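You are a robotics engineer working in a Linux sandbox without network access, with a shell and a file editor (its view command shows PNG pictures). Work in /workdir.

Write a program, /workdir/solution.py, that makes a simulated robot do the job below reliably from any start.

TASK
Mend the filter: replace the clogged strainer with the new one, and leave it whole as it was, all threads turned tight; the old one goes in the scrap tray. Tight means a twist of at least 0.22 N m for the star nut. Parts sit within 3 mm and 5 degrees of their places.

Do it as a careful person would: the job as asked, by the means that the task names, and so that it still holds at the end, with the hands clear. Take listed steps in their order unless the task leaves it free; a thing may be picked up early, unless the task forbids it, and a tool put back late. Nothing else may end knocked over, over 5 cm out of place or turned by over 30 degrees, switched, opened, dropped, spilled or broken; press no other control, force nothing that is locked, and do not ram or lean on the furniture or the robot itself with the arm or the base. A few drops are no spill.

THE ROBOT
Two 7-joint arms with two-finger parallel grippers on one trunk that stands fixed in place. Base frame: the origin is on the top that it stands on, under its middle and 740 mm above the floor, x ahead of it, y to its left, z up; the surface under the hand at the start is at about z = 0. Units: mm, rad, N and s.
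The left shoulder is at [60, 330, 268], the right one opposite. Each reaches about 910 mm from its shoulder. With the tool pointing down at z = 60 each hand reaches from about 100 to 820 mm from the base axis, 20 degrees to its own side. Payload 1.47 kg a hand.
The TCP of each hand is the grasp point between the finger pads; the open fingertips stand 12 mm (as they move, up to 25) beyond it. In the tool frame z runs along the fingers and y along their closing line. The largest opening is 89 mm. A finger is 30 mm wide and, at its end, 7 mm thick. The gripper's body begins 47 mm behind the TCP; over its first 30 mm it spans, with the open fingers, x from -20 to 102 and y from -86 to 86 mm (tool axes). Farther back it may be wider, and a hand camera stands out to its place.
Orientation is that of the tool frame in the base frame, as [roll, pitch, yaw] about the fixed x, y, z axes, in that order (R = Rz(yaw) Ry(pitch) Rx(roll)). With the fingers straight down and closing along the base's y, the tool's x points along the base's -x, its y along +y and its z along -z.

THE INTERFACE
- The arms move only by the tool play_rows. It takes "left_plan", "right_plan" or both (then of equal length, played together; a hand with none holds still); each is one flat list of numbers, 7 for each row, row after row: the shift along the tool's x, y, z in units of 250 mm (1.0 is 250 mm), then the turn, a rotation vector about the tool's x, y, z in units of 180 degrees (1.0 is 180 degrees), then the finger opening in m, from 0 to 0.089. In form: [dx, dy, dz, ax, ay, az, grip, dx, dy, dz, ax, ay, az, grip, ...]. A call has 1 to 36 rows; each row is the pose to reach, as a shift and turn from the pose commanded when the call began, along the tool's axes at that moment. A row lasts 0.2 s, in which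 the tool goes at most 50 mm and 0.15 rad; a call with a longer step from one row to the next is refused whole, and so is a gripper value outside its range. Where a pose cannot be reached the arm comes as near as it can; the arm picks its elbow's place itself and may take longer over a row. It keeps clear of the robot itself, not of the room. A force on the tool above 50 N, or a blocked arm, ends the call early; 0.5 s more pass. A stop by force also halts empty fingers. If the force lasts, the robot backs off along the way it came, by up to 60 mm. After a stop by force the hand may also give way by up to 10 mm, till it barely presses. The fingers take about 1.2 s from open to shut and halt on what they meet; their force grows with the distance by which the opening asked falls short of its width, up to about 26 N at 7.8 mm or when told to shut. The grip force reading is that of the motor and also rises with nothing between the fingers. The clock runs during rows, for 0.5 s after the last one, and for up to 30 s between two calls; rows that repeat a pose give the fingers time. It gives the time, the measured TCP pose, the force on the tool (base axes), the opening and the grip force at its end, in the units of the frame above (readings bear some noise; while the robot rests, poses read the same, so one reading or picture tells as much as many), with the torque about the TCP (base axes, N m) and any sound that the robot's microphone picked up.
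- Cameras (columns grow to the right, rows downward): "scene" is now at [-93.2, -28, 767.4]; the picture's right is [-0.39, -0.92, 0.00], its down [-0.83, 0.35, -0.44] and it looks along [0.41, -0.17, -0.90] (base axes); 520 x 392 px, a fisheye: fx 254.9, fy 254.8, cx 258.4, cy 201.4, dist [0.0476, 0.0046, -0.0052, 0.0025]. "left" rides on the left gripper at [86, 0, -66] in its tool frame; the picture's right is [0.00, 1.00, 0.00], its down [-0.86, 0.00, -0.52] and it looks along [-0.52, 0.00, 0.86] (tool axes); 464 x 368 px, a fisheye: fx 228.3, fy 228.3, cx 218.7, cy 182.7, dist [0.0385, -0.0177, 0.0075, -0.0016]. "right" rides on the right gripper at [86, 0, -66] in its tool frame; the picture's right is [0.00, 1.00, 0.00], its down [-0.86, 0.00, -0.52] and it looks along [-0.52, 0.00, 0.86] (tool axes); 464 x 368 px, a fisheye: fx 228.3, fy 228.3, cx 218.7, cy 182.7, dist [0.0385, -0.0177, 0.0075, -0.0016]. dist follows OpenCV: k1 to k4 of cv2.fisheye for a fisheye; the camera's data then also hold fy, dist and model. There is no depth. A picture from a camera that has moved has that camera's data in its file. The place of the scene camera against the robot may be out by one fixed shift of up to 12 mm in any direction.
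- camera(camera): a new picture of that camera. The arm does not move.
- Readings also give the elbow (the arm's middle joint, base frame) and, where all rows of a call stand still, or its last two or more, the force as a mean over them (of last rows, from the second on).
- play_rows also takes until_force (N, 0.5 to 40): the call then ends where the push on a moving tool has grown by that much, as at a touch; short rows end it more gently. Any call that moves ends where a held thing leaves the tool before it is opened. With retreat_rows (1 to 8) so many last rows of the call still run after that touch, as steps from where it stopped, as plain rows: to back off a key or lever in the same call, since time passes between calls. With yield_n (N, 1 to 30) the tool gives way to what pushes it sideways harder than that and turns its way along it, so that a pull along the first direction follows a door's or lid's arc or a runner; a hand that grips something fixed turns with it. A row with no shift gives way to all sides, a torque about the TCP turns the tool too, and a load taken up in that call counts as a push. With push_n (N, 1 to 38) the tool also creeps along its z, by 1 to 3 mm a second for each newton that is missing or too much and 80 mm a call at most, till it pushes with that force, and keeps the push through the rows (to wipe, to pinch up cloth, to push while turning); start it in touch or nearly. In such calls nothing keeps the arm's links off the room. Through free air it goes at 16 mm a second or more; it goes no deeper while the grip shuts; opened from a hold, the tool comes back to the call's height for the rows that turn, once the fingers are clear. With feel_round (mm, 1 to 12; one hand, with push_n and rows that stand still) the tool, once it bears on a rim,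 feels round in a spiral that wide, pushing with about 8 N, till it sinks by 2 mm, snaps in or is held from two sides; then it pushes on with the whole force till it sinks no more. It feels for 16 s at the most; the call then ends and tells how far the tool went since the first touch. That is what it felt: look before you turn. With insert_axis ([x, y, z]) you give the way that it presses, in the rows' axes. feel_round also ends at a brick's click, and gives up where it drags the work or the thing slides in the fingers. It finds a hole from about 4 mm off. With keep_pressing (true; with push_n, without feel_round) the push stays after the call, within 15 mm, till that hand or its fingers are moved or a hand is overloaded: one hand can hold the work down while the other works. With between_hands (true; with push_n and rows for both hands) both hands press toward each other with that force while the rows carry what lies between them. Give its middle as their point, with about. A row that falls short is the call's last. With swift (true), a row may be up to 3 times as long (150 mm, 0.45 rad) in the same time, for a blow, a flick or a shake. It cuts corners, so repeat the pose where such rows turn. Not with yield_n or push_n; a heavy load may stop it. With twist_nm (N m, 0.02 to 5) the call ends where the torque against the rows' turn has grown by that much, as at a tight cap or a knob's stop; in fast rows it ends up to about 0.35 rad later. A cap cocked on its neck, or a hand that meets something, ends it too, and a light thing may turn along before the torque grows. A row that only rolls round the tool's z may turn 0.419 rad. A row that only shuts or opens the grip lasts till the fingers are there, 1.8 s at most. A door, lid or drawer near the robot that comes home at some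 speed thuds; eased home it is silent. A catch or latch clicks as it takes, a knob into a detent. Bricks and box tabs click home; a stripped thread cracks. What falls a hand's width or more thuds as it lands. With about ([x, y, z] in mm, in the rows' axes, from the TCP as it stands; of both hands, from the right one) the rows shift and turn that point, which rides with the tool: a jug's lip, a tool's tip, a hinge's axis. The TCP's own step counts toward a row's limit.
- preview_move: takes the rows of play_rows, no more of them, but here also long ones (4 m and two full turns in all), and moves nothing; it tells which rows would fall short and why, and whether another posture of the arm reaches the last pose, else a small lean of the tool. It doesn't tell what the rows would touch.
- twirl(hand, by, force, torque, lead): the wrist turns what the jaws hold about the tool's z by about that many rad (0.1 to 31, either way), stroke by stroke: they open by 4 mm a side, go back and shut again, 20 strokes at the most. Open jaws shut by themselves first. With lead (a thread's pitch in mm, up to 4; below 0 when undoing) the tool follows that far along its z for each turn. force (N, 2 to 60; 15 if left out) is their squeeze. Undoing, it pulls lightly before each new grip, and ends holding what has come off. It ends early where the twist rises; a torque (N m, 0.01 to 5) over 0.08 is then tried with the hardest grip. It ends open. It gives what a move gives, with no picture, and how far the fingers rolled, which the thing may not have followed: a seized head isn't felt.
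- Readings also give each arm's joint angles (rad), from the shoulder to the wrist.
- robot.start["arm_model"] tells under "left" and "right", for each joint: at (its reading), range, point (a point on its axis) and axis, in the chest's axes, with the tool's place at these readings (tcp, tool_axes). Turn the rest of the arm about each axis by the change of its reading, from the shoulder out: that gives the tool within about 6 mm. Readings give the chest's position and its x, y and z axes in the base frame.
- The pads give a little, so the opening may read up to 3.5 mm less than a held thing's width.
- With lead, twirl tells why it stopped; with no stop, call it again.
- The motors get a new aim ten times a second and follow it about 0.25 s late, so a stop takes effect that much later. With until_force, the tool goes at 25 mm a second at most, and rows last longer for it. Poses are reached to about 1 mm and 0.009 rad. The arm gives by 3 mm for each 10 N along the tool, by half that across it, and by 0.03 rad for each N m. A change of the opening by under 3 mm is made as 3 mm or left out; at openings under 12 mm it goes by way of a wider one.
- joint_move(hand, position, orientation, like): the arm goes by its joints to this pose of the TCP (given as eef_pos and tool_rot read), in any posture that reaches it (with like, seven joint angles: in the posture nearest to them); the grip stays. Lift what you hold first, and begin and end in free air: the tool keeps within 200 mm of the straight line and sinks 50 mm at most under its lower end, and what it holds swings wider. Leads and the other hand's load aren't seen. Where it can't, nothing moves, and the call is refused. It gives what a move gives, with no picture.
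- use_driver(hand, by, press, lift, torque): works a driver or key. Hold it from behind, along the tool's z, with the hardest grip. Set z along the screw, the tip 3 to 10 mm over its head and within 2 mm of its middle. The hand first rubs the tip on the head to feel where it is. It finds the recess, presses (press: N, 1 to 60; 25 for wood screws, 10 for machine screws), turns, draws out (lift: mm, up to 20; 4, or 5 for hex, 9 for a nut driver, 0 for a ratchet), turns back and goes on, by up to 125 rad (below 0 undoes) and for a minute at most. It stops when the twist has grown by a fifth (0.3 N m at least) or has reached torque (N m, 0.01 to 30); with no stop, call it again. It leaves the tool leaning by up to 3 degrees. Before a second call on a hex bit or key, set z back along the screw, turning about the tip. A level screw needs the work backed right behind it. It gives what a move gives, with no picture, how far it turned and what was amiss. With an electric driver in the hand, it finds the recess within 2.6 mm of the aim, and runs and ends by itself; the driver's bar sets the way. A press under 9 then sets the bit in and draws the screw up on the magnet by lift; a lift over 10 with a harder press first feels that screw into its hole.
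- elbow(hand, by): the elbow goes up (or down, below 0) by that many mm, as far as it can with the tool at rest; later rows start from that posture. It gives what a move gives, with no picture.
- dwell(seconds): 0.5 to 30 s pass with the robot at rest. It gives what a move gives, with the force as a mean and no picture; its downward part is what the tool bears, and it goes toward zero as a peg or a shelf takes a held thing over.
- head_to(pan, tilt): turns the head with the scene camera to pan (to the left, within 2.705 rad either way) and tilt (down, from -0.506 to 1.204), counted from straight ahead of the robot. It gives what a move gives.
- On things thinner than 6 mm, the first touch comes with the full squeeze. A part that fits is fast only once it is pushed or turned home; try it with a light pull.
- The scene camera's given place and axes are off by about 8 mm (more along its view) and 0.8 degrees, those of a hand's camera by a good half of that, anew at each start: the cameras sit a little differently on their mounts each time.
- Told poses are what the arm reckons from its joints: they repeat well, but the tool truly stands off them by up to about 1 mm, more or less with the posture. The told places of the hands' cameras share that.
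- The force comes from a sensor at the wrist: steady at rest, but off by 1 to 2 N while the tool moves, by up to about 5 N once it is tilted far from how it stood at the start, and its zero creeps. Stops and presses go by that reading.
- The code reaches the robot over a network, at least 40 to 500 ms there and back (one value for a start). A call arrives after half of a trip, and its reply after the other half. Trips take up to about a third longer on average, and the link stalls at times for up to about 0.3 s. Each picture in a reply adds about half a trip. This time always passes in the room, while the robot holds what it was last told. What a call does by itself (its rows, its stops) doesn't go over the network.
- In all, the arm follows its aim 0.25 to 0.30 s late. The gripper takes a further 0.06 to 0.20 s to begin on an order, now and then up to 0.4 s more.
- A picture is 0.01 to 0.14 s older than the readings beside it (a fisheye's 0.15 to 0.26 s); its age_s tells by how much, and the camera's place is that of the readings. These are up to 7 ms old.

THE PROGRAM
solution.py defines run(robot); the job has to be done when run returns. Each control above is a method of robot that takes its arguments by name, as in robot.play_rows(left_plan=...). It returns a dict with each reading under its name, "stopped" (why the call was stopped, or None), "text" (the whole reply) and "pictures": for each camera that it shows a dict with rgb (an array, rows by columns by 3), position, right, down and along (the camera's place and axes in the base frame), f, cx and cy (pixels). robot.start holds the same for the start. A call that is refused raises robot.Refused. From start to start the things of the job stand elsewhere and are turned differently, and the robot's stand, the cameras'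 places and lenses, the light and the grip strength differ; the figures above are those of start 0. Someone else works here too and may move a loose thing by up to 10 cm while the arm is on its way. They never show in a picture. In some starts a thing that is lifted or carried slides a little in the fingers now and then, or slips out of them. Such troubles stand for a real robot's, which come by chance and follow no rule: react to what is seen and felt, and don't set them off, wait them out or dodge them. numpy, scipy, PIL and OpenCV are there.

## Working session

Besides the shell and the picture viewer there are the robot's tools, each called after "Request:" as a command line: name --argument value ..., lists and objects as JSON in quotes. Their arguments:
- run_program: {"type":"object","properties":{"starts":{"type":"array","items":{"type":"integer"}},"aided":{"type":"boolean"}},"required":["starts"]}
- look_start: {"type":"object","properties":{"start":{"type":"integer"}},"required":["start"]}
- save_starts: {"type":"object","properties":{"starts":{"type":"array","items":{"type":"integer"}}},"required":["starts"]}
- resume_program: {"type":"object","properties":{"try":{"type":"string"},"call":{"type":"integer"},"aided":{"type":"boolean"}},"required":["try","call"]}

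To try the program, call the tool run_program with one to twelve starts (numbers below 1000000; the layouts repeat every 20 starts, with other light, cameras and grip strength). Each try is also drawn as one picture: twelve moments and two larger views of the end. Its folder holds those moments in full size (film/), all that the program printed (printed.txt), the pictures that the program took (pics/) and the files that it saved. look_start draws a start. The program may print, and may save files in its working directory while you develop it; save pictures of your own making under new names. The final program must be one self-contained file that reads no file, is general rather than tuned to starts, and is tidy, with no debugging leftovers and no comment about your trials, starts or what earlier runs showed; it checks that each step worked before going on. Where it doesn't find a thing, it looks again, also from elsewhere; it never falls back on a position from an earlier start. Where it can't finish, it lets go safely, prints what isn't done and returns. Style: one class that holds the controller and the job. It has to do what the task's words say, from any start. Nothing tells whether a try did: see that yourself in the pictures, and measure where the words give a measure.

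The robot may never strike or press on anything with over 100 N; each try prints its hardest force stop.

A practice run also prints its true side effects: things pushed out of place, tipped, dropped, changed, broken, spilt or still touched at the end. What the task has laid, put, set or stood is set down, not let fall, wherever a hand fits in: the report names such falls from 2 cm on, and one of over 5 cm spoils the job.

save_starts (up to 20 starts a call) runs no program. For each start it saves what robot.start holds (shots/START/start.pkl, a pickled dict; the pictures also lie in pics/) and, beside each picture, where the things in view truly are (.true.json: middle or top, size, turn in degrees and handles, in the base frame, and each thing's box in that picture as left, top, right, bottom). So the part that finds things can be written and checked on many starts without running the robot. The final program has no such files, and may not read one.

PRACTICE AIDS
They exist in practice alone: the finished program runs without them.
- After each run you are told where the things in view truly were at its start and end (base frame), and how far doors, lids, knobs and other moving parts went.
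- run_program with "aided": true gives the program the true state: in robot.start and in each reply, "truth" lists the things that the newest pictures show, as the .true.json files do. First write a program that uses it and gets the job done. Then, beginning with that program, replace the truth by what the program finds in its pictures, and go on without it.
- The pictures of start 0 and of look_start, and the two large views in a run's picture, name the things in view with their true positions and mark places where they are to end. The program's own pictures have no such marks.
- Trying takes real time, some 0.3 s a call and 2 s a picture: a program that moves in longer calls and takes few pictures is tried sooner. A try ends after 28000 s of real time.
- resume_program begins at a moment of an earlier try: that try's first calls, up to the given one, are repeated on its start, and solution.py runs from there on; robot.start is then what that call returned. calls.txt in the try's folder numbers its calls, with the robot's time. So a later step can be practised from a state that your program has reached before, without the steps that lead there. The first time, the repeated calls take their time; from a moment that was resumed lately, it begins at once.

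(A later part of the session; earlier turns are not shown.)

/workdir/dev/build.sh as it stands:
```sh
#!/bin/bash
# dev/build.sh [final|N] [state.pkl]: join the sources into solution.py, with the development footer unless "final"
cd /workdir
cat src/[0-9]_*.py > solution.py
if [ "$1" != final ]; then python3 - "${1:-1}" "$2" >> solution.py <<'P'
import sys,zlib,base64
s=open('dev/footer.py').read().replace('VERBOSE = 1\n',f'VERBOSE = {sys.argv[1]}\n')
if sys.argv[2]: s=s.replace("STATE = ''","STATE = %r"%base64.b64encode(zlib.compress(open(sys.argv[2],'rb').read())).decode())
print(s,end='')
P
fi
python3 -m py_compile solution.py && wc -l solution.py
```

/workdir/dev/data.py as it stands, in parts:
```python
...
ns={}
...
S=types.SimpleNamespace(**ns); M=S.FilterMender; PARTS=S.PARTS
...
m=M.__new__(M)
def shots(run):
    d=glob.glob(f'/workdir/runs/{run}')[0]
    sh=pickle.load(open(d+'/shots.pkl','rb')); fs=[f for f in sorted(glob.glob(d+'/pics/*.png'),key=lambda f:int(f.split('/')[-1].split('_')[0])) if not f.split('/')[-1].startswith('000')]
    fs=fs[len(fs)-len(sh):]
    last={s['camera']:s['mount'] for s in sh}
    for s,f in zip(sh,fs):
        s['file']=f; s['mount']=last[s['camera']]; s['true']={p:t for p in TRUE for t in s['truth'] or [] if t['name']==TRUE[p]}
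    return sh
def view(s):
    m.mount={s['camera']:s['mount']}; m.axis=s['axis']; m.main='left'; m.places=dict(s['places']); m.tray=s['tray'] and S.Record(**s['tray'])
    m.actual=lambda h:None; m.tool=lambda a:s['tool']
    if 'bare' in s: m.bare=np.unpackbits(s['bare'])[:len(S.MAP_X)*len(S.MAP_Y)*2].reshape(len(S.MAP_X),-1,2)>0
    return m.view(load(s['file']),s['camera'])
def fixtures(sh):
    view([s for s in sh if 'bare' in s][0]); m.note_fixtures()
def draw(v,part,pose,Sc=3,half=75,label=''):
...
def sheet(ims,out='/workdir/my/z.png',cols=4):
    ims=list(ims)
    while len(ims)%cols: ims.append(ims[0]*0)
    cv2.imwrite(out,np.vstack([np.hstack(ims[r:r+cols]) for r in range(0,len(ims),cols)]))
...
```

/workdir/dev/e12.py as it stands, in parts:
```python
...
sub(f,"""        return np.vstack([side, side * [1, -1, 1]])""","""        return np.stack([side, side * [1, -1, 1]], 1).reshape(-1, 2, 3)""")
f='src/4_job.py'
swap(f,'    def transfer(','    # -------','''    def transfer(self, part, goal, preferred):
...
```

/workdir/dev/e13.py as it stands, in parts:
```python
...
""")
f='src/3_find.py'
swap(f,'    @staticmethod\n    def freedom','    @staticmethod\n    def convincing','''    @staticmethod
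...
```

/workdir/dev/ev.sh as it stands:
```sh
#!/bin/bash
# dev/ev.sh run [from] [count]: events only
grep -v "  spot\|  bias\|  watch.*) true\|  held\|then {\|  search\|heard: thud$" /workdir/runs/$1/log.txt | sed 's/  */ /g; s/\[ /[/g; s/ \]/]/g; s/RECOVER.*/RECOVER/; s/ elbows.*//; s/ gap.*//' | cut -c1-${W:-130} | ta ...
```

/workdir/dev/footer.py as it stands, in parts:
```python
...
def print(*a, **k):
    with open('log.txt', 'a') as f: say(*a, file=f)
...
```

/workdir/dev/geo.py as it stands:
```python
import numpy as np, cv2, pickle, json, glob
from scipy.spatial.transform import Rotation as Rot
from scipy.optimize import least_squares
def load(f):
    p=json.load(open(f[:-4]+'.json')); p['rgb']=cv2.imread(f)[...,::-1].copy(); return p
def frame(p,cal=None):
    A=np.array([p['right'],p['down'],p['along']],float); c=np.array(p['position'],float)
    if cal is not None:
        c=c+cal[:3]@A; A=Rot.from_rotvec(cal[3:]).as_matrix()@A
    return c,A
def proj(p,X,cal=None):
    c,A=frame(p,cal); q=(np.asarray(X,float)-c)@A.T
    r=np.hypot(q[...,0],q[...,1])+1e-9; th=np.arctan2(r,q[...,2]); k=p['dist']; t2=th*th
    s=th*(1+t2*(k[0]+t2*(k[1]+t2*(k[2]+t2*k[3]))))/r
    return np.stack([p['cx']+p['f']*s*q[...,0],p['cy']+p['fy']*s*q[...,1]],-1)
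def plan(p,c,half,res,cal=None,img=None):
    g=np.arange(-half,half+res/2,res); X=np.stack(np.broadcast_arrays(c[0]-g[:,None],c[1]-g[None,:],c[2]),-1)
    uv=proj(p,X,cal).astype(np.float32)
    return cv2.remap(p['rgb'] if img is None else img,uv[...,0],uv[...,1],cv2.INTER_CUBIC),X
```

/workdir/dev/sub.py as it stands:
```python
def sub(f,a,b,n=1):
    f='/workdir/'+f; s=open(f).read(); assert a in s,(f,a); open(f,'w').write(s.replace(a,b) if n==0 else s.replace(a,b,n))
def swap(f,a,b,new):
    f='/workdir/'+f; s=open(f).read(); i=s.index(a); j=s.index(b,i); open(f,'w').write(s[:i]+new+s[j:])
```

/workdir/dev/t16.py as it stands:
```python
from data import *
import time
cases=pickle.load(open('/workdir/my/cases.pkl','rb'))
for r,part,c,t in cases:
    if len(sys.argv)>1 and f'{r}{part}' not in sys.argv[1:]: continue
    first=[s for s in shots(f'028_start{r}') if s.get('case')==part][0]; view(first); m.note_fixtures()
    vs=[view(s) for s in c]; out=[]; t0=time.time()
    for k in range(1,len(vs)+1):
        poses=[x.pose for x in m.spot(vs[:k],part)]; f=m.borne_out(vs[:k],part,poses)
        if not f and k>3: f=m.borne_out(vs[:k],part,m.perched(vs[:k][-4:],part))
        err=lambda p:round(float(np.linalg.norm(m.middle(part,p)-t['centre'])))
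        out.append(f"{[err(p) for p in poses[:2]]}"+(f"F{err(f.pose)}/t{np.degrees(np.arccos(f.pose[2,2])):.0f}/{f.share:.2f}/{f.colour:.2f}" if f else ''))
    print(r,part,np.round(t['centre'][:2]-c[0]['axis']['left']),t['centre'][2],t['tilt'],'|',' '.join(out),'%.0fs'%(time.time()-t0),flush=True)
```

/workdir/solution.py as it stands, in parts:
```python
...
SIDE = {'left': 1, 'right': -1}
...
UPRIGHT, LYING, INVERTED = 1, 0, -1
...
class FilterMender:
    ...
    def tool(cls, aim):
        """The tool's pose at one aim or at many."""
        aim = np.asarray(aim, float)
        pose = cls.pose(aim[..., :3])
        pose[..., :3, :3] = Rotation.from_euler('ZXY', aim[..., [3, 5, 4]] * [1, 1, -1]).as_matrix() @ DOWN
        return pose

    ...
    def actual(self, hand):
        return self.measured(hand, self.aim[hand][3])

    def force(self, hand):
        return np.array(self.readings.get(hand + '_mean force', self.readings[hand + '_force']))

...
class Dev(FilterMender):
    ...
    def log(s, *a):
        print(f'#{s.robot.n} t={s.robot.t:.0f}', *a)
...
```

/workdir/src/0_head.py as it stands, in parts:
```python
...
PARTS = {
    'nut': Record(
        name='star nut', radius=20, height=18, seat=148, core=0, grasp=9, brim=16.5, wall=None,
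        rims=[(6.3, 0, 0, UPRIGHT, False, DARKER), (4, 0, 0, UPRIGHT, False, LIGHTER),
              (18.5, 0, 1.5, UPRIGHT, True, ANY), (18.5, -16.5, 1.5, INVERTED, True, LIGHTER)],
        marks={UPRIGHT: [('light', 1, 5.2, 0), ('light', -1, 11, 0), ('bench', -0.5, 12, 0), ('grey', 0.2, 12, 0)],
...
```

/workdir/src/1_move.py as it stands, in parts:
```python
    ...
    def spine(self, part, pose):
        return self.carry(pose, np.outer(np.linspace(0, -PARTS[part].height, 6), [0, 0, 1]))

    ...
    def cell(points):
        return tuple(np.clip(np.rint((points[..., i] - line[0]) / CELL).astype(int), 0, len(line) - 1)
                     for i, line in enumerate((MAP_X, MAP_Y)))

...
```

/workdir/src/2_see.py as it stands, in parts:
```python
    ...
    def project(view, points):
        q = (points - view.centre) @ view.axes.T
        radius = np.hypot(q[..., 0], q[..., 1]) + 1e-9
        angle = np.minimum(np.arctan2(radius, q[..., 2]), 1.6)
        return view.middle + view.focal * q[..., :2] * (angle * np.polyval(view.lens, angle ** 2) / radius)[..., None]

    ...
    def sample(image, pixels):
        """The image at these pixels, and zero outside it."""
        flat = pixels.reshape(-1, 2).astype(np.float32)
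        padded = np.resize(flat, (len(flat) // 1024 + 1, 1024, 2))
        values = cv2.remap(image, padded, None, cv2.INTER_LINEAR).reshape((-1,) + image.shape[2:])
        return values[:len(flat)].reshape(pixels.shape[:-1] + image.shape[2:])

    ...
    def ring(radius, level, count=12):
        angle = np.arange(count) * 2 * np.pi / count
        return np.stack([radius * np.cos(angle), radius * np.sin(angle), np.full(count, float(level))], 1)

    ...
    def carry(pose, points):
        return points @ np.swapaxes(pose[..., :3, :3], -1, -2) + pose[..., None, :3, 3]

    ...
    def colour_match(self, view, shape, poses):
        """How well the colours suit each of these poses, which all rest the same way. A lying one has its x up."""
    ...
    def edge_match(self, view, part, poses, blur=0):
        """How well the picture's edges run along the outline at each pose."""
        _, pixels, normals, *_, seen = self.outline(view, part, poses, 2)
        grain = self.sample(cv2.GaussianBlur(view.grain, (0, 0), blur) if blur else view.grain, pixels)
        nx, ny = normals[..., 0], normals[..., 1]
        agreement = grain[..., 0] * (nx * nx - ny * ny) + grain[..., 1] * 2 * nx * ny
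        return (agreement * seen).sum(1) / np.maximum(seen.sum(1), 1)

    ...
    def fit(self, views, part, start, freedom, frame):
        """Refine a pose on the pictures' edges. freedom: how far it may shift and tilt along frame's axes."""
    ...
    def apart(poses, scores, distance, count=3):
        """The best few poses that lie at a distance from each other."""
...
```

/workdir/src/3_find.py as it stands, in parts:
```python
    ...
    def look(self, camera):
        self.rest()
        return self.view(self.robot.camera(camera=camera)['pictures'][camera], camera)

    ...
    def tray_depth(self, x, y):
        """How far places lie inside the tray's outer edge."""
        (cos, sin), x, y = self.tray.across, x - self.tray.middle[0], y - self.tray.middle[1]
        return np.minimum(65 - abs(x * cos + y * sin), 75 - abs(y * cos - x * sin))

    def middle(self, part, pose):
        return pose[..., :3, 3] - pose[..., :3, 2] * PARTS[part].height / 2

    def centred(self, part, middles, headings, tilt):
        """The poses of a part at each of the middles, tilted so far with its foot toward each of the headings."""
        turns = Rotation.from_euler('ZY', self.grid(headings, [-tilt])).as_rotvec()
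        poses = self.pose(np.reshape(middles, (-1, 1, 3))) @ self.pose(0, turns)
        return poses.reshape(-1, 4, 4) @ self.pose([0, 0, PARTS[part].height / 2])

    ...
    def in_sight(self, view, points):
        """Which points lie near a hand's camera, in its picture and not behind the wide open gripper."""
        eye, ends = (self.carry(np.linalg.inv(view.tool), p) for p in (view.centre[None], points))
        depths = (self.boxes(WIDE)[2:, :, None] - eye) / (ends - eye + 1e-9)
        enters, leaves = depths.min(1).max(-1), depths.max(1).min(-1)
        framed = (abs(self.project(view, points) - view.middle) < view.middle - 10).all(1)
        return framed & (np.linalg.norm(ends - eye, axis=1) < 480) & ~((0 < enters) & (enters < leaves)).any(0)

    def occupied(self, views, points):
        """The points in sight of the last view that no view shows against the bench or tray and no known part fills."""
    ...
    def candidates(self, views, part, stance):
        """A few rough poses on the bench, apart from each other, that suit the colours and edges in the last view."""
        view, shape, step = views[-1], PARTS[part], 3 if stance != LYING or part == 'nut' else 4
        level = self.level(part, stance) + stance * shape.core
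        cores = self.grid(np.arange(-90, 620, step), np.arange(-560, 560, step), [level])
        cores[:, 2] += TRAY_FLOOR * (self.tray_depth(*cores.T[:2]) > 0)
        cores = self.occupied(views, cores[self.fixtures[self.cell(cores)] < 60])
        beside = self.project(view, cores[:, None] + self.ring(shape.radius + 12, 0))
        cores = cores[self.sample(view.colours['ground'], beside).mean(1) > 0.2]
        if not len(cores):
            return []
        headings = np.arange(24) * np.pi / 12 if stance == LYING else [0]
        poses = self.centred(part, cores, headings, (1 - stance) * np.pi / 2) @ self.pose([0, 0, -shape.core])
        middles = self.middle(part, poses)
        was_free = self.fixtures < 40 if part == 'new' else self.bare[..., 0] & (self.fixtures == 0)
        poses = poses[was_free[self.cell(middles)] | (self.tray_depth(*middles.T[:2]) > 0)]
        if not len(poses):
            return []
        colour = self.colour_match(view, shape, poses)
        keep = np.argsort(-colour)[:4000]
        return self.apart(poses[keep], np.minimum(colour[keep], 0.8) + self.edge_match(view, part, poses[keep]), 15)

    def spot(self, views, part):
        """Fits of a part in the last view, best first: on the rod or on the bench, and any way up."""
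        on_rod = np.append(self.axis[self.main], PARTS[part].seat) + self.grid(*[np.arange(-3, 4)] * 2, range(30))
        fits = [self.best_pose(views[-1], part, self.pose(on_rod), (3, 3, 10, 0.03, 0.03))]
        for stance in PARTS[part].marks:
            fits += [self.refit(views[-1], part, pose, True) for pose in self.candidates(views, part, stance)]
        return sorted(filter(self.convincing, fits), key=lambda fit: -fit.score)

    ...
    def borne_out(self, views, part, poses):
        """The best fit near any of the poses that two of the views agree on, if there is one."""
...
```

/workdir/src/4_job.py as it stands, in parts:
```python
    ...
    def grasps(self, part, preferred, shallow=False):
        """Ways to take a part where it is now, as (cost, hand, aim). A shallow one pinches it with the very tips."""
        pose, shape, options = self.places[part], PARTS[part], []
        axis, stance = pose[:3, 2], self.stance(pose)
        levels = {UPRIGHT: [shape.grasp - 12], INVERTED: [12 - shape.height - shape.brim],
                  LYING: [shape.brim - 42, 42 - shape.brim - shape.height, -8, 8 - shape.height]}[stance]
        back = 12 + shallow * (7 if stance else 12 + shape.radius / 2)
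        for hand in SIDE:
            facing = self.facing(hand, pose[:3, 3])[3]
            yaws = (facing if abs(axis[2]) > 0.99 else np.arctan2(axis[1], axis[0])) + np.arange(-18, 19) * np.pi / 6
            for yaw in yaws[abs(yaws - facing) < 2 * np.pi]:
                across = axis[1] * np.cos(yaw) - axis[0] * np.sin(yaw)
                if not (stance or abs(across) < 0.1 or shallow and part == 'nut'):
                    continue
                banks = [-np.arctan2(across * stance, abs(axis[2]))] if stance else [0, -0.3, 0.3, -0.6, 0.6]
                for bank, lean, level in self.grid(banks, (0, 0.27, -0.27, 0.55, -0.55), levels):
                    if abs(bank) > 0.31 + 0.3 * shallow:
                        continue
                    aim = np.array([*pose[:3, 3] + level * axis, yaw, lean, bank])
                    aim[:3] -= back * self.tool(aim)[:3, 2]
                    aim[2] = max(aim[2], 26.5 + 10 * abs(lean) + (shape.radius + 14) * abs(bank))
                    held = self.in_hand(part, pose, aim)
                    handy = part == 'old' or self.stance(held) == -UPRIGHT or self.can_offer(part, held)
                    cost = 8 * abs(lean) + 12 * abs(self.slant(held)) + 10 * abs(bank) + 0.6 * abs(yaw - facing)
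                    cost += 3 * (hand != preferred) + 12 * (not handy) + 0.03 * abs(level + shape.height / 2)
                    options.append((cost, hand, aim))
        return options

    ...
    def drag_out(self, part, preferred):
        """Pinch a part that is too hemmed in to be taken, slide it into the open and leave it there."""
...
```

Request:
resume_program --try "030_start31" --call 428 --aided true

```text
start 31: the program ran to its end; ended at 2121 s after 709 calls; force stops 0; side effects: none; picture: runs/031_start31/film.png
truly, at the start (base frame, mm): strainer middle [146.0, 191.0, 36.0], turned -104.0 degrees; filter dome middle [290.0, 50.0, 85.0], turned -90.0 degrees; star nut middle [290.0, 50.0, 139.0], turned -90.0 degrees; clogged strainer middle [290.0, 50.0, 76.0], turned -90.0 degrees; scrap top [320.0, -310.0, 4.0], turned -90.0 degrees; leaflet middle [533.0, 103.0, 133.0], turned -107.0 degrees; scrap tray middle [320.0, -310.0, 18.0], turned -90.0 degrees
truly, at the end (base frame, mm): strainer middle [289.0, 50.0, 76.0], turned -55.0 degrees; filter dome middle [383.0, 31.0, 27.0], turned -25.0 degrees; star nut middle [181.0, 26.0, 9.0], turned -91.0 degrees; clogged strainer middle [321.0, -302.0, 23.0], turned -108.0 degrees; scrap top [320.0, -310.0, 4.0], turned -90.0 degrees; scrap tray middle [320.0, -310.0, 18.0], turned -90.0 degrees; leaflet middle [534.0, 102.0, 133.0], turned -107.0 degrees
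           ~~~~~~~~~~~^^^^^^^^^^^
  File "solution.py", line 1409, in search
    if s.searches > 40: raise KeyError('searches')
                        ^^^^^^^^^^^^^^^^^^^^^^^^^^
KeyError: 'searches'
```

```bash
cd /workdir; W=190 dev/ev.sh 031_start31 1 50
```

```text
#3 t=745 TRANSFER dome filter left
#263 t=1262 FOUND dome [358.7 -2.6 27.5] 89.7 0.71 0.47 true (360 -2 28 t90 y-15)
#263 t=1262 choose None None
#263 t=1262 DRAG dome (360 -2 28 t90 y-15) (534 102 133 t0 y-107)
#264 t=1262 choose left [343.54 -57.36 59.72 1.3 0.55 0.]
 #270 t=1280.6 stopped: stopped in row 2 (left hand): the held thing left the tool; the commanded pose is now the measured one | 
Trying again: the left hand was stopped: stopped in row 2 (left hand): the held thing left the tool; the commanded pose is now the measured one.
#270 t=1281 RECOVER
 #332 LOW ELBOW left [-232.0, 273.9, 279.1] [100.2, 129.3, 235.4]
 #337 LOW ELBOW left [-164.0, 139.1, 222.0] [142.5, 115.1, 235.5]
#348 t=1438 FOUND dome [364.8 4.9 26.5] 88.6 0.62 0.34 true (366 5 27 t90 y-25)
#356 t=1453 FOUND nut [179.6 25.3 9.] 0.0 0.89 0.44 true (181 26 9 t0 y-91)
#356 t=1453 choose None None
#356 t=1453 DRAG dome (366 5 27 t90 y-25) (534 102 133 t0 y-107)
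#357 t=1453 choose left [344.87 -37.78 62.18 1.14 0.27 0.]
 #362 t=1469.7 stopped: stopped in row 3 (left hand): the force on the too | 
Trying again: the left hand was stopped: out of reach.
#363 t=1473 RECOVER
Trying again: the left hand was stopped: out of reach.
#366 t=1478 RECOVER
#403 t=1553 FOUND dome [370.2 3.8 28.] 90.1 0.66 0.52 true (370 4 28 t90 y-22)
#415 t=1572 FOUND nut [180.1 25.8 8.9] 0.0 0.84 0.47 true (181 26 9 t0 y-91)
#415 t=1572 choose None None
#415 t=1572 DRAG dome (370 4 28 t90 y-22) (534 102 133 t0 y-107)
 preview left hand would fall short: row 5 (row 5: the arm would meet the robot's body; short by 9.0 mm and 0.017 rad; another posture of t
#419 t=1580 choose right [349.94 -49.3 60.42 -5.08 0.55 0.]
 #425 t=1598.7 stopped: stopped in row 3 (right hand): the force on the to | 
Trying again: the right hand was stopped: out of reach.
#426 t=1601 RECOVER
#450 t=1646 FOUND dome [374.3 16.4 27.2] 89.4 0.64 0.74 true (376 16 27 t90 y-23)
#458 t=1660 FOUND nut [179.6 25.3 9.] 0.0 0.93 0.47 true (181 26 9 t0 y-91)
#458 t=1660 choose None None
#458 t=1660 DRAG dome (376 16 27 t90 y-23) (534 102 133 t0 y-107)
 preview left hand would fall short: row 2 (row 2: the arm would meet the robot's body; short by 109.0 mm and 0.297 rad; another posture of
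 preview left hand would fall short: row 6 (row 6: the arm would meet the robot's body; short by 15.0 mm and 0.227 rad; another posture of 
#462 t=1668 choose right [351.82 -35.87 59.25 -1.98 -0.55 0.]
Trying again: the right hand was stopped: out of reach.
#467 t=1682 RECOVER
Trying again: the right hand was stopped: out of reach.
#469 t=1687 RECOVER
#490 t=1724 FOUND dome [382.1 30.9 27.1] 89.5 0.66 0.71 true (383 31 27 t90 y-25)
#498 t=1739 FOUND nut [179.4 25.3 9.] 0.0 0.91 0.44 true (181 26 9 t0 y-91)
#498 t=1739 choose None None
#498 t=1739 DRAG dome (383 31 27 t90 y-25) (534 102 133 t0 y-107)
#498 t=1739 choose None None
#498 t=1739 choose None None
#498 t=1739 choose None None
#498 t=1739 choose None None
#498 t=1739 choose None None
#498 t=1739 choose None None
```

```bash
cd /workdir && sed -n 1,16p runs/031_start31/log.txt | cut -c1-220; grep -n "#26[3-9]\|#27[0-3]\|#35[7-9]\|#36[0-6]" runs/031_start31/log.txt | cut -c1-260; ls runs/031_start31 runs/031_start31/film | head -40
```

```text
#3 t=745 TRANSFER dome filter left
#3 t=745   search dome 0.6
#7 t=750   spot dome r [318.  -40.1 235.3  -0. ] [] true (360 -2 28 t90 y-15)
#11 t=755   spot dome r [349.9 -99.9 235.2  -0. ] [] true (360 -2 28 t90 y-15)
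#15 t=762   spot dome r [277.3  94.  235.3  -1.3] [] true (360 -2 28 t90 y-15)
#19 t=769   spot dome r [328.2  73.7 234.9  -2.6] [([368.0, 19.0, 28.0], 90, 0.48), ([368.0, 19.0, 28.0], 90, 0.46)] true (360 -2 28 t90 y-15)
#23 t=782   spot dome r [322.1  19.6 235.   -3.9] [([372.0, 20.0, 28.0], 90, 0.62), ([359.0, -21.0, 28.0], 90, 0.6)] true (360 -2 28 t90 y-15)
#27 t=797   spot dome r [344.   54.7 235.1  -0.9] [] true (360 -2 28 t90 y-15)
#32 t=805   spot dome r [398.3  55.8 248.   -2.2] [([373.0, 19.0, 28.0], 90, 0.46), ([65.0, 31.0, 45.0], 0, 0.47)] true (360 -2 28 t90 y-15)
#38 t=814   spot dome r [413.8   3.8 234.9  -3.5] [([367.0, -4.0, 28.0], 90, 0.48)] true (360 -2 28 t90 y-15)
#42 t=824   spot dome r [331.1  14.6 234.8  -0.9] [([356.0, 15.0, 28.0], 90, 0.46)] true (360 -2 28 t90 y-15)
#46 t=831   spot dome r [385.8  15.7 235.   -2.2] [([372.0, 16.0, 28.0], 90, 0.53), ([369.0, 6.0, 28.0], 90, 0.57)] true (360 -2 28 t90 y-15)
#50 t=839   spot dome r [401.4 -36.4 234.8  -3.5] [] true (360 -2 28 t90 y-15)
#54 t=847   spot dome r [268.4  10.8 235.   -5.2] [] true (360 -2 28 t90 y-15)
#59 t=866   spot dome r [ 220.  -100.1  234.9   -0. ] [] true (360 -2 28 t90 y-15)
#64 t=876   spot dome l [350.2 100.1 235.3   0. ] [([363.0, 40.0, 28.0], 90, 0.46)] true (360 -2 28 t90 y-15)
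61:#263 t=1262   spot dome l [382.4 -18.1 234.9   2.2] [([359.0, -3.0, 28.0], 90, 0.62), ([384.0, 21.0, 28.0], 90, 0.48)] true (360 -2 28 t90 y-15)
62:#263 t=1262   FOUND dome [358.7  -2.6  27.5] 89.7 0.71 0.47 true (360 -2 28 t90 y-15)
63:#263 t=1262   choose None None elbows [-24.9, 93.8, 428.8] [-72.2, -549.9, 418.7]
64:#263 t=1262   DRAG dome (360 -2 28 t90 y-15) (534 102 133 t0 y-107)
65:#264 t=1262   choose left [343.54 -57.36  59.72   1.3    0.55   0.  ] elbows [-24.9, 93.8, 428.8] [-72.2, -549.9, 418.7]
66:   #270 t=1280.6 stopped: stopped in row 2 (left hand): the held thing left the tool; the commanded pose is now the measured one | 
68:#270 t=1281 RECOVER {'nut': '(181 26 9 t0 y-91)', 'dome': '(366 5 27 t90 y-25)', 'new': '(289 50 76 t180 y-55)', 'old': '(321 -302 23 t90 y-108)'}
69:#273 t=1286    then {'nut': '(181 26 9 t0 y-91)', 'dome': '(366 5 27 t90 y-25)', 'new': '(289 50 76 t180 y-55)', 'old': '(321 -302 23 t90 y-108)'}
70:#273 t=1286   search dome 0.6
97:#357 t=1453   choose left [344.87 -37.78  62.18   1.14   0.27   0.  ] elbows [-192.1, 205.8, 366.3] [-67.1, -555.0, 416.0]
98:   #362 t=1469.7 stopped: stopped in row 3 (left hand): the force on the too | 
100:#363 t=1473 RECOVER {'nut': '(181 26 9 t0 y-91)', 'dome': '(370 4 28 t90 y-22)', 'new': '(289 50 76 t180 y-55)', 'old': '(321 -302 23 t90 y-108)'}
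102:#366 t=1478 RECOVER {'nut': '(181 26 9 t0 y-91)', 'dome': '(370 4 28 t90 y-22)', 'new': '(289 50 76 t180 y-55)', 'old': '(321 -302 23 t90 y-108)'}
runs/031_start31:
calls.txt
film
film.png
log.txt
pics
printed.txt
shots.pkl
solution.py
state_3.pkl

runs/031_start31/film:
00_0s.png
01_46s.png
02_96s.png
03_207s.png
04_322s.png
05_497s.png
06_685s.png
07_835s.png
08_1033s.png
09_1428s.png
10_1760s.png
11_2121s.png
```

```bash
cd /workdir/dev && cat > t26.py <<'E'
from data import *
sh=shots('031_start31'); fixtures(sh); vs=[]; ims=[]
true=m.centred('dome',[[360,-2,28.]],[np.arctan2(-.96,-.27)],np.pi/2)[0]
for s in sh:
    if not(s.get('spot') and s['part']=='dome' and s['n']<=64): continue
    v=view(s); vs=vs[-4:]+[v]
    f=m.fit([v],'dome',true,S.ON_SIDE,true[:3,:3]); core=m.carry(true,np.array([[0,0,-6.]]))
    beside=m.sample(v.colours['ground'],m.project(v,core+m.ring(40,0))).mean()
    cs=m.candidates(vs,'dome',0)
    sc=lambda p:'%s h%.0f c%.2f e%.2f'%(m.middle('dome',p)[:2].round(),np.degrees(np.arctan2(p[1,2],p[0,2])),m.colour_match(v,PARTS['dome'],p[None])[0],m.edge_match(v,'dome',p[None])[0])
    print(s['n'],'occ',len(m.occupied(vs,core)),'bes %.2f'%beside,'free',m.bare[m.cell(np.array([360,-2.]))][0],m.fixtures[m.cell(np.array([360,-2.]))],'sh %.2f'%f.share,sc(true),'|',[sc(p) for p in cs[:2]])
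    ims.append(draw(v,'dome',f.pose,2,60,str(s['n'])))
sheet(ims[:12],cols=4)
E
python3 t26.py
```

```text
7 occ 1 bes 0.59 free True 0.0 sh 0.60 [360.  -2.] h74 c0.37 e0.24 | ['[352.  20.] h150 c0.70 e0.32', '[336.   0.] h150 c0.77 e0.20']
11 occ 1 bes 0.62 free True 0.0 sh 0.56 [360.  -2.] h74 c0.30 e0.27 | ['[332.   0.] h150 c0.75 e0.26', '[288.  10.] h-165 c0.89 e0.17']
15 occ 0 bes 0.26 free True 0.0 sh 0.55 [360.  -2.] h74 c0.43 e0.27 | ['[361.  40.] h180 c0.73 e0.34', '[361.  56.] h180 c0.63 e0.42']
19 occ 1 bes 0.42 free True 0.0 sh 0.61 [360.  -2.] h74 c0.53 e0.30 | ['[368.  20.] h-30 c0.75 e0.41', '[372.  22.] h-15 c0.75 e0.37']
23 occ 1 bes 0.56 free True 0.0 sh 0.57 [360.  -2.] h74 c0.73 e0.27 | ['[372.  22.] h-15 c0.75 e0.49', '[383.  24.] h-0 c0.92 e0.28']
27 occ 1 bes 0.31 free True 0.0 sh 0.63 [360.  -2.] h74 c0.45 e0.25 | ['[360.  22.] h165 c0.75 e0.43', '[528. 346.] h-105 c0.73 e0.30']
32 occ 1 bes 0.54 free True 0.0 sh 0.67 [360.  -2.] h74 c0.64 e0.33 | ['[376.  18.] h-15 c0.75 e0.35', '[504. 132.] h150 c0.75 e0.35']
38 occ 1 bes 0.50 free True 0.0 sh 0.47 [360.  -2.] h74 c0.63 e0.25 | ['[388.  -6.] h-15 c0.97 e0.40', '[396.  26.] h-15 c0.86 e0.37']
42 occ 1 bes 0.34 free True 0.0 sh 0.57 [360.  -2.] h74 c0.42 e0.32 | ['[356.  18.] h165 c0.76 e0.42', '[360.  34.] h165 c0.67 e0.32']
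46 occ 1 bes 0.58 free True 0.0 sh 0.63 [360.  -2.] h74 c0.65 e0.32 | ['[368.  10.] h-15 c0.72 e0.43', '[54.  9.] h90 c0.74 e0.37']
50 occ 1 bes 0.53 free True 0.0 sh 0.55 [360.  -2.] h74 c0.63 e0.25 | ['[388. -10.] h-15 c0.92 e0.40', '[396.  22.] h-15 c0.86 e0.37']
54 occ 1 bes 0.46 free True 0.0 sh 0.59 [360.  -2.] h74 c0.42 e0.27 | ['[336.   0.] h150 c0.83 e0.27', '[356.  22.] h165 c0.78 e0.27']
59 occ 0 bes 0.38 free True 0.0 sh 0.55 [360.  -2.] h74 c0.64 e0.22 | ['[337.  -8.] h180 c0.80 e0.19', '[348.  32.] h150 c0.82 e0.15']
64 occ 1 bes 0.36 free True 0.0 sh 0.63 [360.  -2.] h74 c0.42 e0.30 | ['[546. 358.] h-60 c0.74 e0.34', '[518. 351.] h-90 c0.94 e0.26']
```

View /workdir/my/z.png

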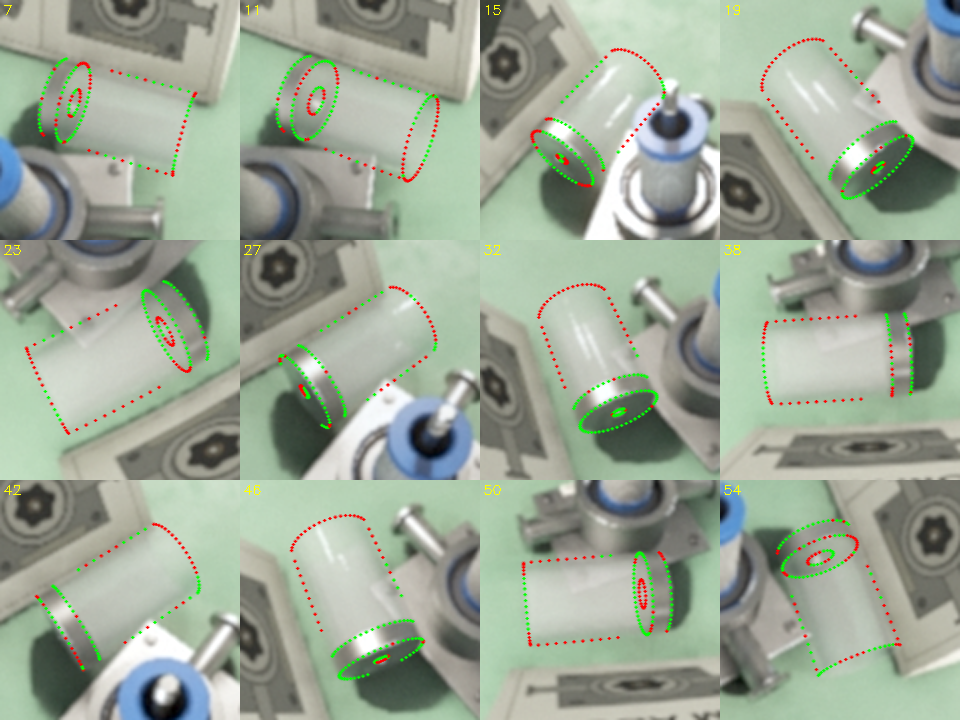

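```bash
cd /workdir/dev && python3 - <<'E'
from sub import *
swap('src/3_find.py',"        middles = self.middle(part, poses)\n        was_free","    def spot(self",'''        middles = self.middle(part, poses)
        was_free = self.fixtures < 40 if part == 'new' else self.bare[..., 0] & (self.fixtures == 0)
        poses = poses[was_free[self.cell(middles)] | (self.tray_depth(*middles.T[:2]) > 0)]
        if not len(poses):
            return []
        seen = np.array([self.in_sight(view, self.middle(part, poses)) for view in views])
        weights = seen / (seen.sum(0) + 0.5)
        colour = sum(weights * [np.minimum(self.colour_match(view, shape, poses), 1) for view in views])
        colour -= 0.5 * (self.fixtures[self.cell(self.spine(part, poses))] > 0).mean(1)
        keep = np.argsort(-colour)[:3000]
        edges = sum(weights[:, keep] * [self.edge_match(view, part, poses[keep]) for view in views])
        return self.apart(poses[keep], CW * colour[keep] + edges, 15)

''')
E
cat > t27.py <<'E'
from data import *
import time
sh=shots('031_start31'); fixtures(sh); vs=[]
ns['CW']=float(sys.argv[1])
for s in sh:
    if not(s.get('spot') and s['part']=='dome' and s['n']<=64): continue
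    v=view(s); vs=vs[-4:]+[v]; t0=time.time()
    cs=m.candidates(vs,'dome',0); t1=time.time()
    sc=lambda p:'%s h%.0f'%(m.middle('dome',p)[:2].round(),np.degrees(np.arctan2(p[1,2],p[0,2])))
    f=m.borne_out(vs,'dome',cs)
    print(s['n'],[sc(p) for p in cs],f and sc(f.pose)+' %.2f %.2f'%(f.share,f.colour),'%.1f'%(t1-t0))
E
python3 t27.py 0.5 & python3 t27.py 0.25 > /tmp/b; wait; echo; cat /tmp/b
```

```text
7 ['[352.  20.] h150', '[448. -46.] h-105', '[464. -50.] h-105'] None 1.0
11 ['[356.  26.] h165', '[530. -68.] h-135', '[336.   0.] h150'] None 1.3
15 ['[494. 274.] h60', '[484. 226.] h-105', '[488. 226.] h75'] None 1.2
19 ['[356.  22.] h165', '[372.  22.] h-15', '[379.  24.] h-0'] None 1.8
23 ['[372.  22.] h-15', '[383.  24.] h-0', '[360.  -2.] h75'] [358.  -2.] h74 0.56 0.72 2.2
27 ['[356.  22.] h165', '[360.  -2.] h75', '[375.  36.] h-0'] [359.  -2.] h75 0.61 0.61 2.2
32 ['[372.  22.] h-15', '[368.   6.] h-15', '[383.  20.] h-0'] None 1.8
38 ['[384.  14.] h-15', '[360.  -2.] h75', '[379.  20.] h-0'] [359.  -2.] h75 0.57 0.72 2.3
42 ['[360.  -2.] h75', '[356.  22.] h165', '[365.  20.] h180'] None 2.1
46 ['[372.  18.] h-15', '[360.  -2.] h75', '[384.   6.] h-15'] [359.  -2.] h75 0.62 0.64 2.3
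50 ['[388.  14.] h-15', '[360.  -2.] h75', '[384. -26.] h-15'] [359.  -2.] h75 0.65 0.64 2.4
54 ['[360.  -2.] h75', '[360.  26.] h165', '[380. -38.] h-15'] None 2.6
59 ['[391.  20.] h-0', '[348.   8.] h150', '[356.  28.] h150'] None 2.3
64 ['[518. 351.] h-90', '[360.  -2.] h75', '[546. 358.] h-60'] [359.  -2.] h75 0.65 0.41 2.2

7 ['[352.  20.] h150', '[452. -46.] h-105', '[496. -62.] h-105'] None 1.0
11 ['[356.  26.] h165', '[336.   0.] h150', '[442. -42.] h-120'] None 1.4
15 ['[484. 226.] h-105', '[360.  30.] h165', '[494. 274.] h60'] None 1.4
19 ['[356.  22.] h165', '[372.  22.] h-15', '[379.  24.] h-0'] None 1.8
23 ['[372.  22.] h-15', '[360.  -2.] h75', '[383.  24.] h-0'] [358.  -2.] h74 0.56 0.72 2.2
27 ['[356.  22.] h165', '[360.  -2.] h75', '[375.  36.] h-0'] [359.  -2.] h75 0.61 0.61 2.1
32 ['[372.  18.] h-15', '[360.  -2.] h75', '[379.  20.] h-0'] [359.  -2.] h75 0.57 0.72 2.0
38 ['[360.  -2.] h75', '[372.  14.] h-15', '[379.  20.] h-0'] [359.  -2.] h75 0.57 0.72 2.3
42 ['[360.  -2.] h75', '[360.  22.] h165', '[85.  0.] h180'] None 2.3
46 ['[360.  -2.] h75', '[372.  18.] h-15', '[360.  22.] h165'] [359.  -2.] h75 0.62 0.64 2.1
50 ['[360.  -2.] h75', '[384.  14.] h-15', '[384. -26.] h-15'] [359.  -2.] h75 0.65 0.64 2.3
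54 ['[360.  -2.] h75', '[360.  26.] h165', '[380. -38.] h-15'] None 2.6
59 ['[348.   8.] h150', '[356.  28.] h150', '[436. -38.] h-105'] None 2.2
64 ['[360.  -2.] h75', '[546. 358.] h-60', '[518. 351.] h-90'] [359.  -2.] h75 0.65 0.41 2.0
```

```bash
cd /workdir/dev && python3 - <<'E'
from sub import *
sub('src/3_find.py',"""        colour -= 0.5 * (self.fixtures[self.cell(self.spine(part, poses))] > 0).mean(1)
""","""        colour -= (self.fixtures[self.cell(self.spine(part, poses))] > 0).mean(1)
""")
sub('src/3_find.py',"CW * colour[keep]","0.3 * colour[keep]")
sub('src/4_job.py',"""        back = 12 + shallow * (7 if stance else 12 + shape.radius / 2)
""","""        if shallow and stance == LYING:
            levels = -shape.height * np.array([0.25, 0.5, 0.75])
""")
sub('src/4_job.py',"""                    aim[:3] -= back * self.tool(aim)[:3, 2]
""","""                    along = self.tool(aim)[:3, 2]
                    aim[:3] -= (12 + 10 * shallow) * along + shallow * shape.radius / 2 * (along - along @ axis * axis)
""")
sub('src/4_job.py',"cost += 3 * (hand != preferred) + 12 * (not handy) +","cost += 3 * (hand != preferred) + 12 * (not (handy or shallow)) +")
E
python3 t24.py; python3 t27.py 0 | cut -c1-100 | head -7
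cat > x5.py <<'E'


def trial(s):
    s.stage = 5
    s.places['dome'] = s.centred('dome', [[359, -2.4, 27.6]], [np.arctan2(-.96, -.27)], np.pi / 2)[0]
    play = s.play
    def loud(hand, aims, *a, **k):
        try: return play(hand, aims, *a, **k)
        finally: s.log('   play', np.array(aims)[-1], k, '->', s.actual(hand), 'F', s.force(hand), 'gap', s.readings[hand + '_finger_gap'], s.readings[hand + '_grasp_force'], (s.readings['stopped'] or '')[:60])
    s.play = loud
    try: s.drag_out('dome', 'left')
    finally:
        for h in SIDE: s.look(h)
        s.log('true', s.true('dome'), s.true('leaflet'))
Dev.trial = trial
E
cd .. && dev/build.sh 2 my/state_31.pkl && cat dev/x5.py >> solution.py
```

```text
direct 21 nut None None
no hand can get at the star nut
21 nut [371.81 118.48  20.02] [ 0.97 -0.25  0.01] {} [-27.18 101.42   0.     0.     0.     0.  ]
direct 21 dome left [294.55 -11.77  41.8    4.85  -0.27   0.3 ]
direct 21 new left [224.37 232.81  31.56   2.69   0.     0.  ]
direct 21 old left [321.97   1.58  36.4    1.72   0.    -0.3 ]
direct 22 nut left [210.63 126.99  26.96   0.     0.     0.  ]
direct 22 dome None None
22 dome [406.71  65.15  27.69] [ 0.69 -0.72  0.01] {'aim': ('right', array([394.34,  92.78, 140.66,  -0.8 ,   0.27,  -0.3 ])), 'way': array([  0., 105.,   0.,   0.,   0.,   0.])} [  0. 105.   0.   0.   0.   0.]
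   then ('left', array([381.04, 196.8 ,  39.35,   5.48,   0.  ,   0.  ]))
direct 22 new left [399.61 183.94  41.9    4.93   0.55   0.3 ]
direct 22 old None None
22 old [429.4  -43.79  18.78] [-0.05 -1.    0.  ] {'aim': ('left', array([410.73, -60.86, 126.3 ,   1.52,   0.  ,  -0.6 ])), 'way': array([-67.61, -18.12,   0.  ,   0.  ,   0.  ,   0.  ])} [-67.61 -18.12   0.     0.     0.     0.  ]
   then ('left', array([362.19, -53.92,  30.77,   1.52,   0.  ,   0.  ]))
direct 24 nut left [ 448.9  -193.63   26.98    0.52    0.     -0.  ]
direct 24 dome left [388.49  50.03  41.8    0.08  -0.27   0.3 ]
direct 24 old left [344.35 -71.23  30.39   0.2    0.     0.  ]
direct 31 dome None None
31 dome [359.25  -2.01  27.85] [0.27 0.96 0.  ] {'aim': ('left', array([351.7 , -29.41, 142.48,   1.3 ,   0.27,   0.  ])), 'way': array([ -27.18, -101.42,    0.  ,    0.  ,    0.  ,    0.  ])} [ -27.18 -101.42    0.      0.      0.      0.  ]
   then ('left', array([ 331.27, -106.33,   39.84,    1.3 ,    0.  ,    0.  ]))
7 ['[452. -46.] h-105', '[496. -62.] h-105', '[442. -42.] h-120'] None 0.7
11 ['[442. -42.] h-120', '[530. -68.] h-135', '[482. -58.] h-120'] None 1.4
15 ['[484. 226.] h-105', '[494. 274.] h60', '[488. 226.] h75'] None 1.5
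19 ['[372.  22.] h-15', '[379.  24.] h-0', '[442. -42.] h-120'] None 1.9
23 ['[372.  22.] h-15', '[360.  -2.] h75', '[383.  24.] h-0'] [358.  -2.] h74 0.56 0.72 2.2
27 ['[360.  -2.] h75', '[375.  36.] h-0', '[369.  24.] h180'] [359.  -2.] h75 0.61 0.61 2.0
32 ['[372.  18.] h-15', '[360.  -2.] h75', '[379.  20.] h-0'] [359.  -2.] h75 0.57 0.72 2.2
1432 solution.py
```

Request:
resume_program --try "030_start31" --call 428 --aided true

```text
start 31: the program ran to its end; ended at 763 s after 13 calls; force stops 0; side effects: none; picture: runs/032_start31/film.png
truly, at the start (base frame, mm): strainer middle [146.0, 191.0, 36.0], turned -104.0 degrees; filter dome middle [290.0, 50.0, 85.0], turned -90.0 degrees; star nut middle [290.0, 50.0, 139.0], turned -90.0 degrees; clogged strainer middle [290.0, 50.0, 76.0], turned -90.0 degrees; scrap top [320.0, -310.0, 4.0], turned -90.0 degrees; leaflet middle [533.0, 103.0, 133.0], turned -107.0 degrees; scrap tray middle [320.0, -310.0, 18.0], turned -90.0 degrees
truly, at the end (base frame, mm): strainer middle [289.0, 50.0, 76.0], turned -55.0 degrees; filter dome middle [357.0, -36.0, 28.0], turned -15.0 degrees; star nut middle [181.0, 26.0, 9.0], turned -91.0 degrees; clogged strainer middle [321.0, -302.0, 23.0], turned -108.0 degrees; scrap top [320.0, -310.0, 4.0], turned -90.0 degrees; scrap tray middle [320.0, -310.0, 18.0], turned -90.0 degrees; leaflet middle [534.0, 102.0, 133.0], turned -107.0 degrees
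```

```bash
cd /workdir; cat runs/032_start31/log.txt | sed 's/  */ /g' | cut -c1-260
```

```text
#0 t=0 DRAG dome (360 -2 28 t90 y-15) (534 102 133 t0 y-107)
#1 t=0 choose left [349.79 -35.13 58.29 1.3 0.55 0. ] elbows [66.1, 365.0, 564.1] [-7.0, -604.0, 362.9]
#2 t=745 play [349.79 -35.13 177.91 1.3 0.55 0. ] {} -> [351.4 -35.2 177.8 1.3 0.55 -0. ] F [-0.1 0.6 0.1] gap 60.0 0.1 
#3 t=746 play [349.79 -35.13 138.29 1.3 0.55 0. ] {} -> [351. -35.3 138.8 1.29 0.55 -0. ] F [ 0.1 0.3 -0.3] gap 60.0 0.1 
#4 t=751 play [348.1 -41.17 68.52 1.3 0.55 0. ] {'until_force': 4} -> [348.5 -40.6 68.3 1.29 0.55 -0. ] F [ 0.2 0.9 -0.4] gap 60.0 0.1 
#5 t=753 play [349.79 -35.13 58.29 1.3 0.55 0. ] {'until_force': 3} -> [350.1 -34.9 59. 1.29 0.55 -0. ] F [0.1 0.2 0.3] gap 60.0 0.2 
#6 t=754 play [349.79 -35.13 58.29 1.3 0.55 0. ] {} -> [350.4 -35. 59. 1.3 0.55 -0. ] F [0.34 0.26 0.13] gap 54.0 27.1 
#7 t=757 play [349.79 -70.13 58.29 1.3 0.55 0. ] {'until_force': 8} -> [350.3 -69.7 58.6 1.3 0.55 -0. ] F [-0.1 0.8 0. ] gap 54.0 27.2 
#8 t=758 play [349.79 -70.13 58.29 1.3 0.55 0. ] {} -> [350.5 -69.6 58.6 1.3 0.55 -0. ] F [ 0.02 0.5 -0.06] gap 63.6 0.1 
#9 t=760 play [348.1 -76.17 68.52 1.3 0.55 0. ] {} -> [348.7 -75.7 68.5 1.3 0.55 -0. ] F [0.3 0.4 0. ] gap 63.6 0.0 
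#9 t=760 dragged (357 -36 28 t90 y-15) (534 102 133 t0 y-107)
#13 t=762 true (357 -36 28 t90 y-15) (534 102 133 t0 y-107)
#13 t=762 END {'nut': '(181 26 9 t0 y-91)', 'dome': '(357 -36 28 t90 y-15)', 'new': '(289 50 76 t180 y-55)', 'old': '(321 -302 23 t90 y-108)'}
```

```bash
cd /workdir/dev && (python3 t16.py > /tmp/t16.txt 2>&1 &) ; cd ..; awk 'length>120{print FILENAME": "FNR": "length": "$0}' src/*.py; python3 -m pyflakes --version 2>&1 | head -1; cat dev/t19.py
```

```text
src/0_head.py: 50: 121:                LYING: [('dark', 0.2, 19, -4), ('dark', 0.2, 19, -14), ('ground', -0.5, 19, -9), ('ground', 0.5, 28, -9)],
src/0_head.py: 55: 121:         rims=[(27.7, 0, 0, UPRIGHT, True, ANY), (4.6, -0.3, 0, UPRIGHT, False, ANY), (27.8, -12, 0, INVERTED, True, ANY),
src/3_find.py: 126: 121:         headings = np.arctan2(-pose[1, 2], -pose[0, 2]) + 0.07 * (np.zeros(1) if freedom is ON_END else np.arange(-3, 4))
src/4_job.py: 48: 122:                     cost += 3 * (hand != preferred) + 12 * (not (handy or shallow)) + 0.03 * abs(level + shape.height / 2)
python3.13: No module named pyflakes
from data import *
ims=[]
for run in ('029_start25','029_start26','029_start27','029_start28','028_start21','028_start20'):
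    sh=shots(run); fixtures(sh); 
    im=np.dstack([m.relief(0).clip(0,255),m.fixtures.clip(0,255),(m.fixtures>0)*120]).astype(np.uint8)
    ims.append(cv2.resize(im[::-1,::-1],None,fx=2,fy=2,interpolation=cv2.INTER_NEAREST))
sheet(ims,cols=2)
```

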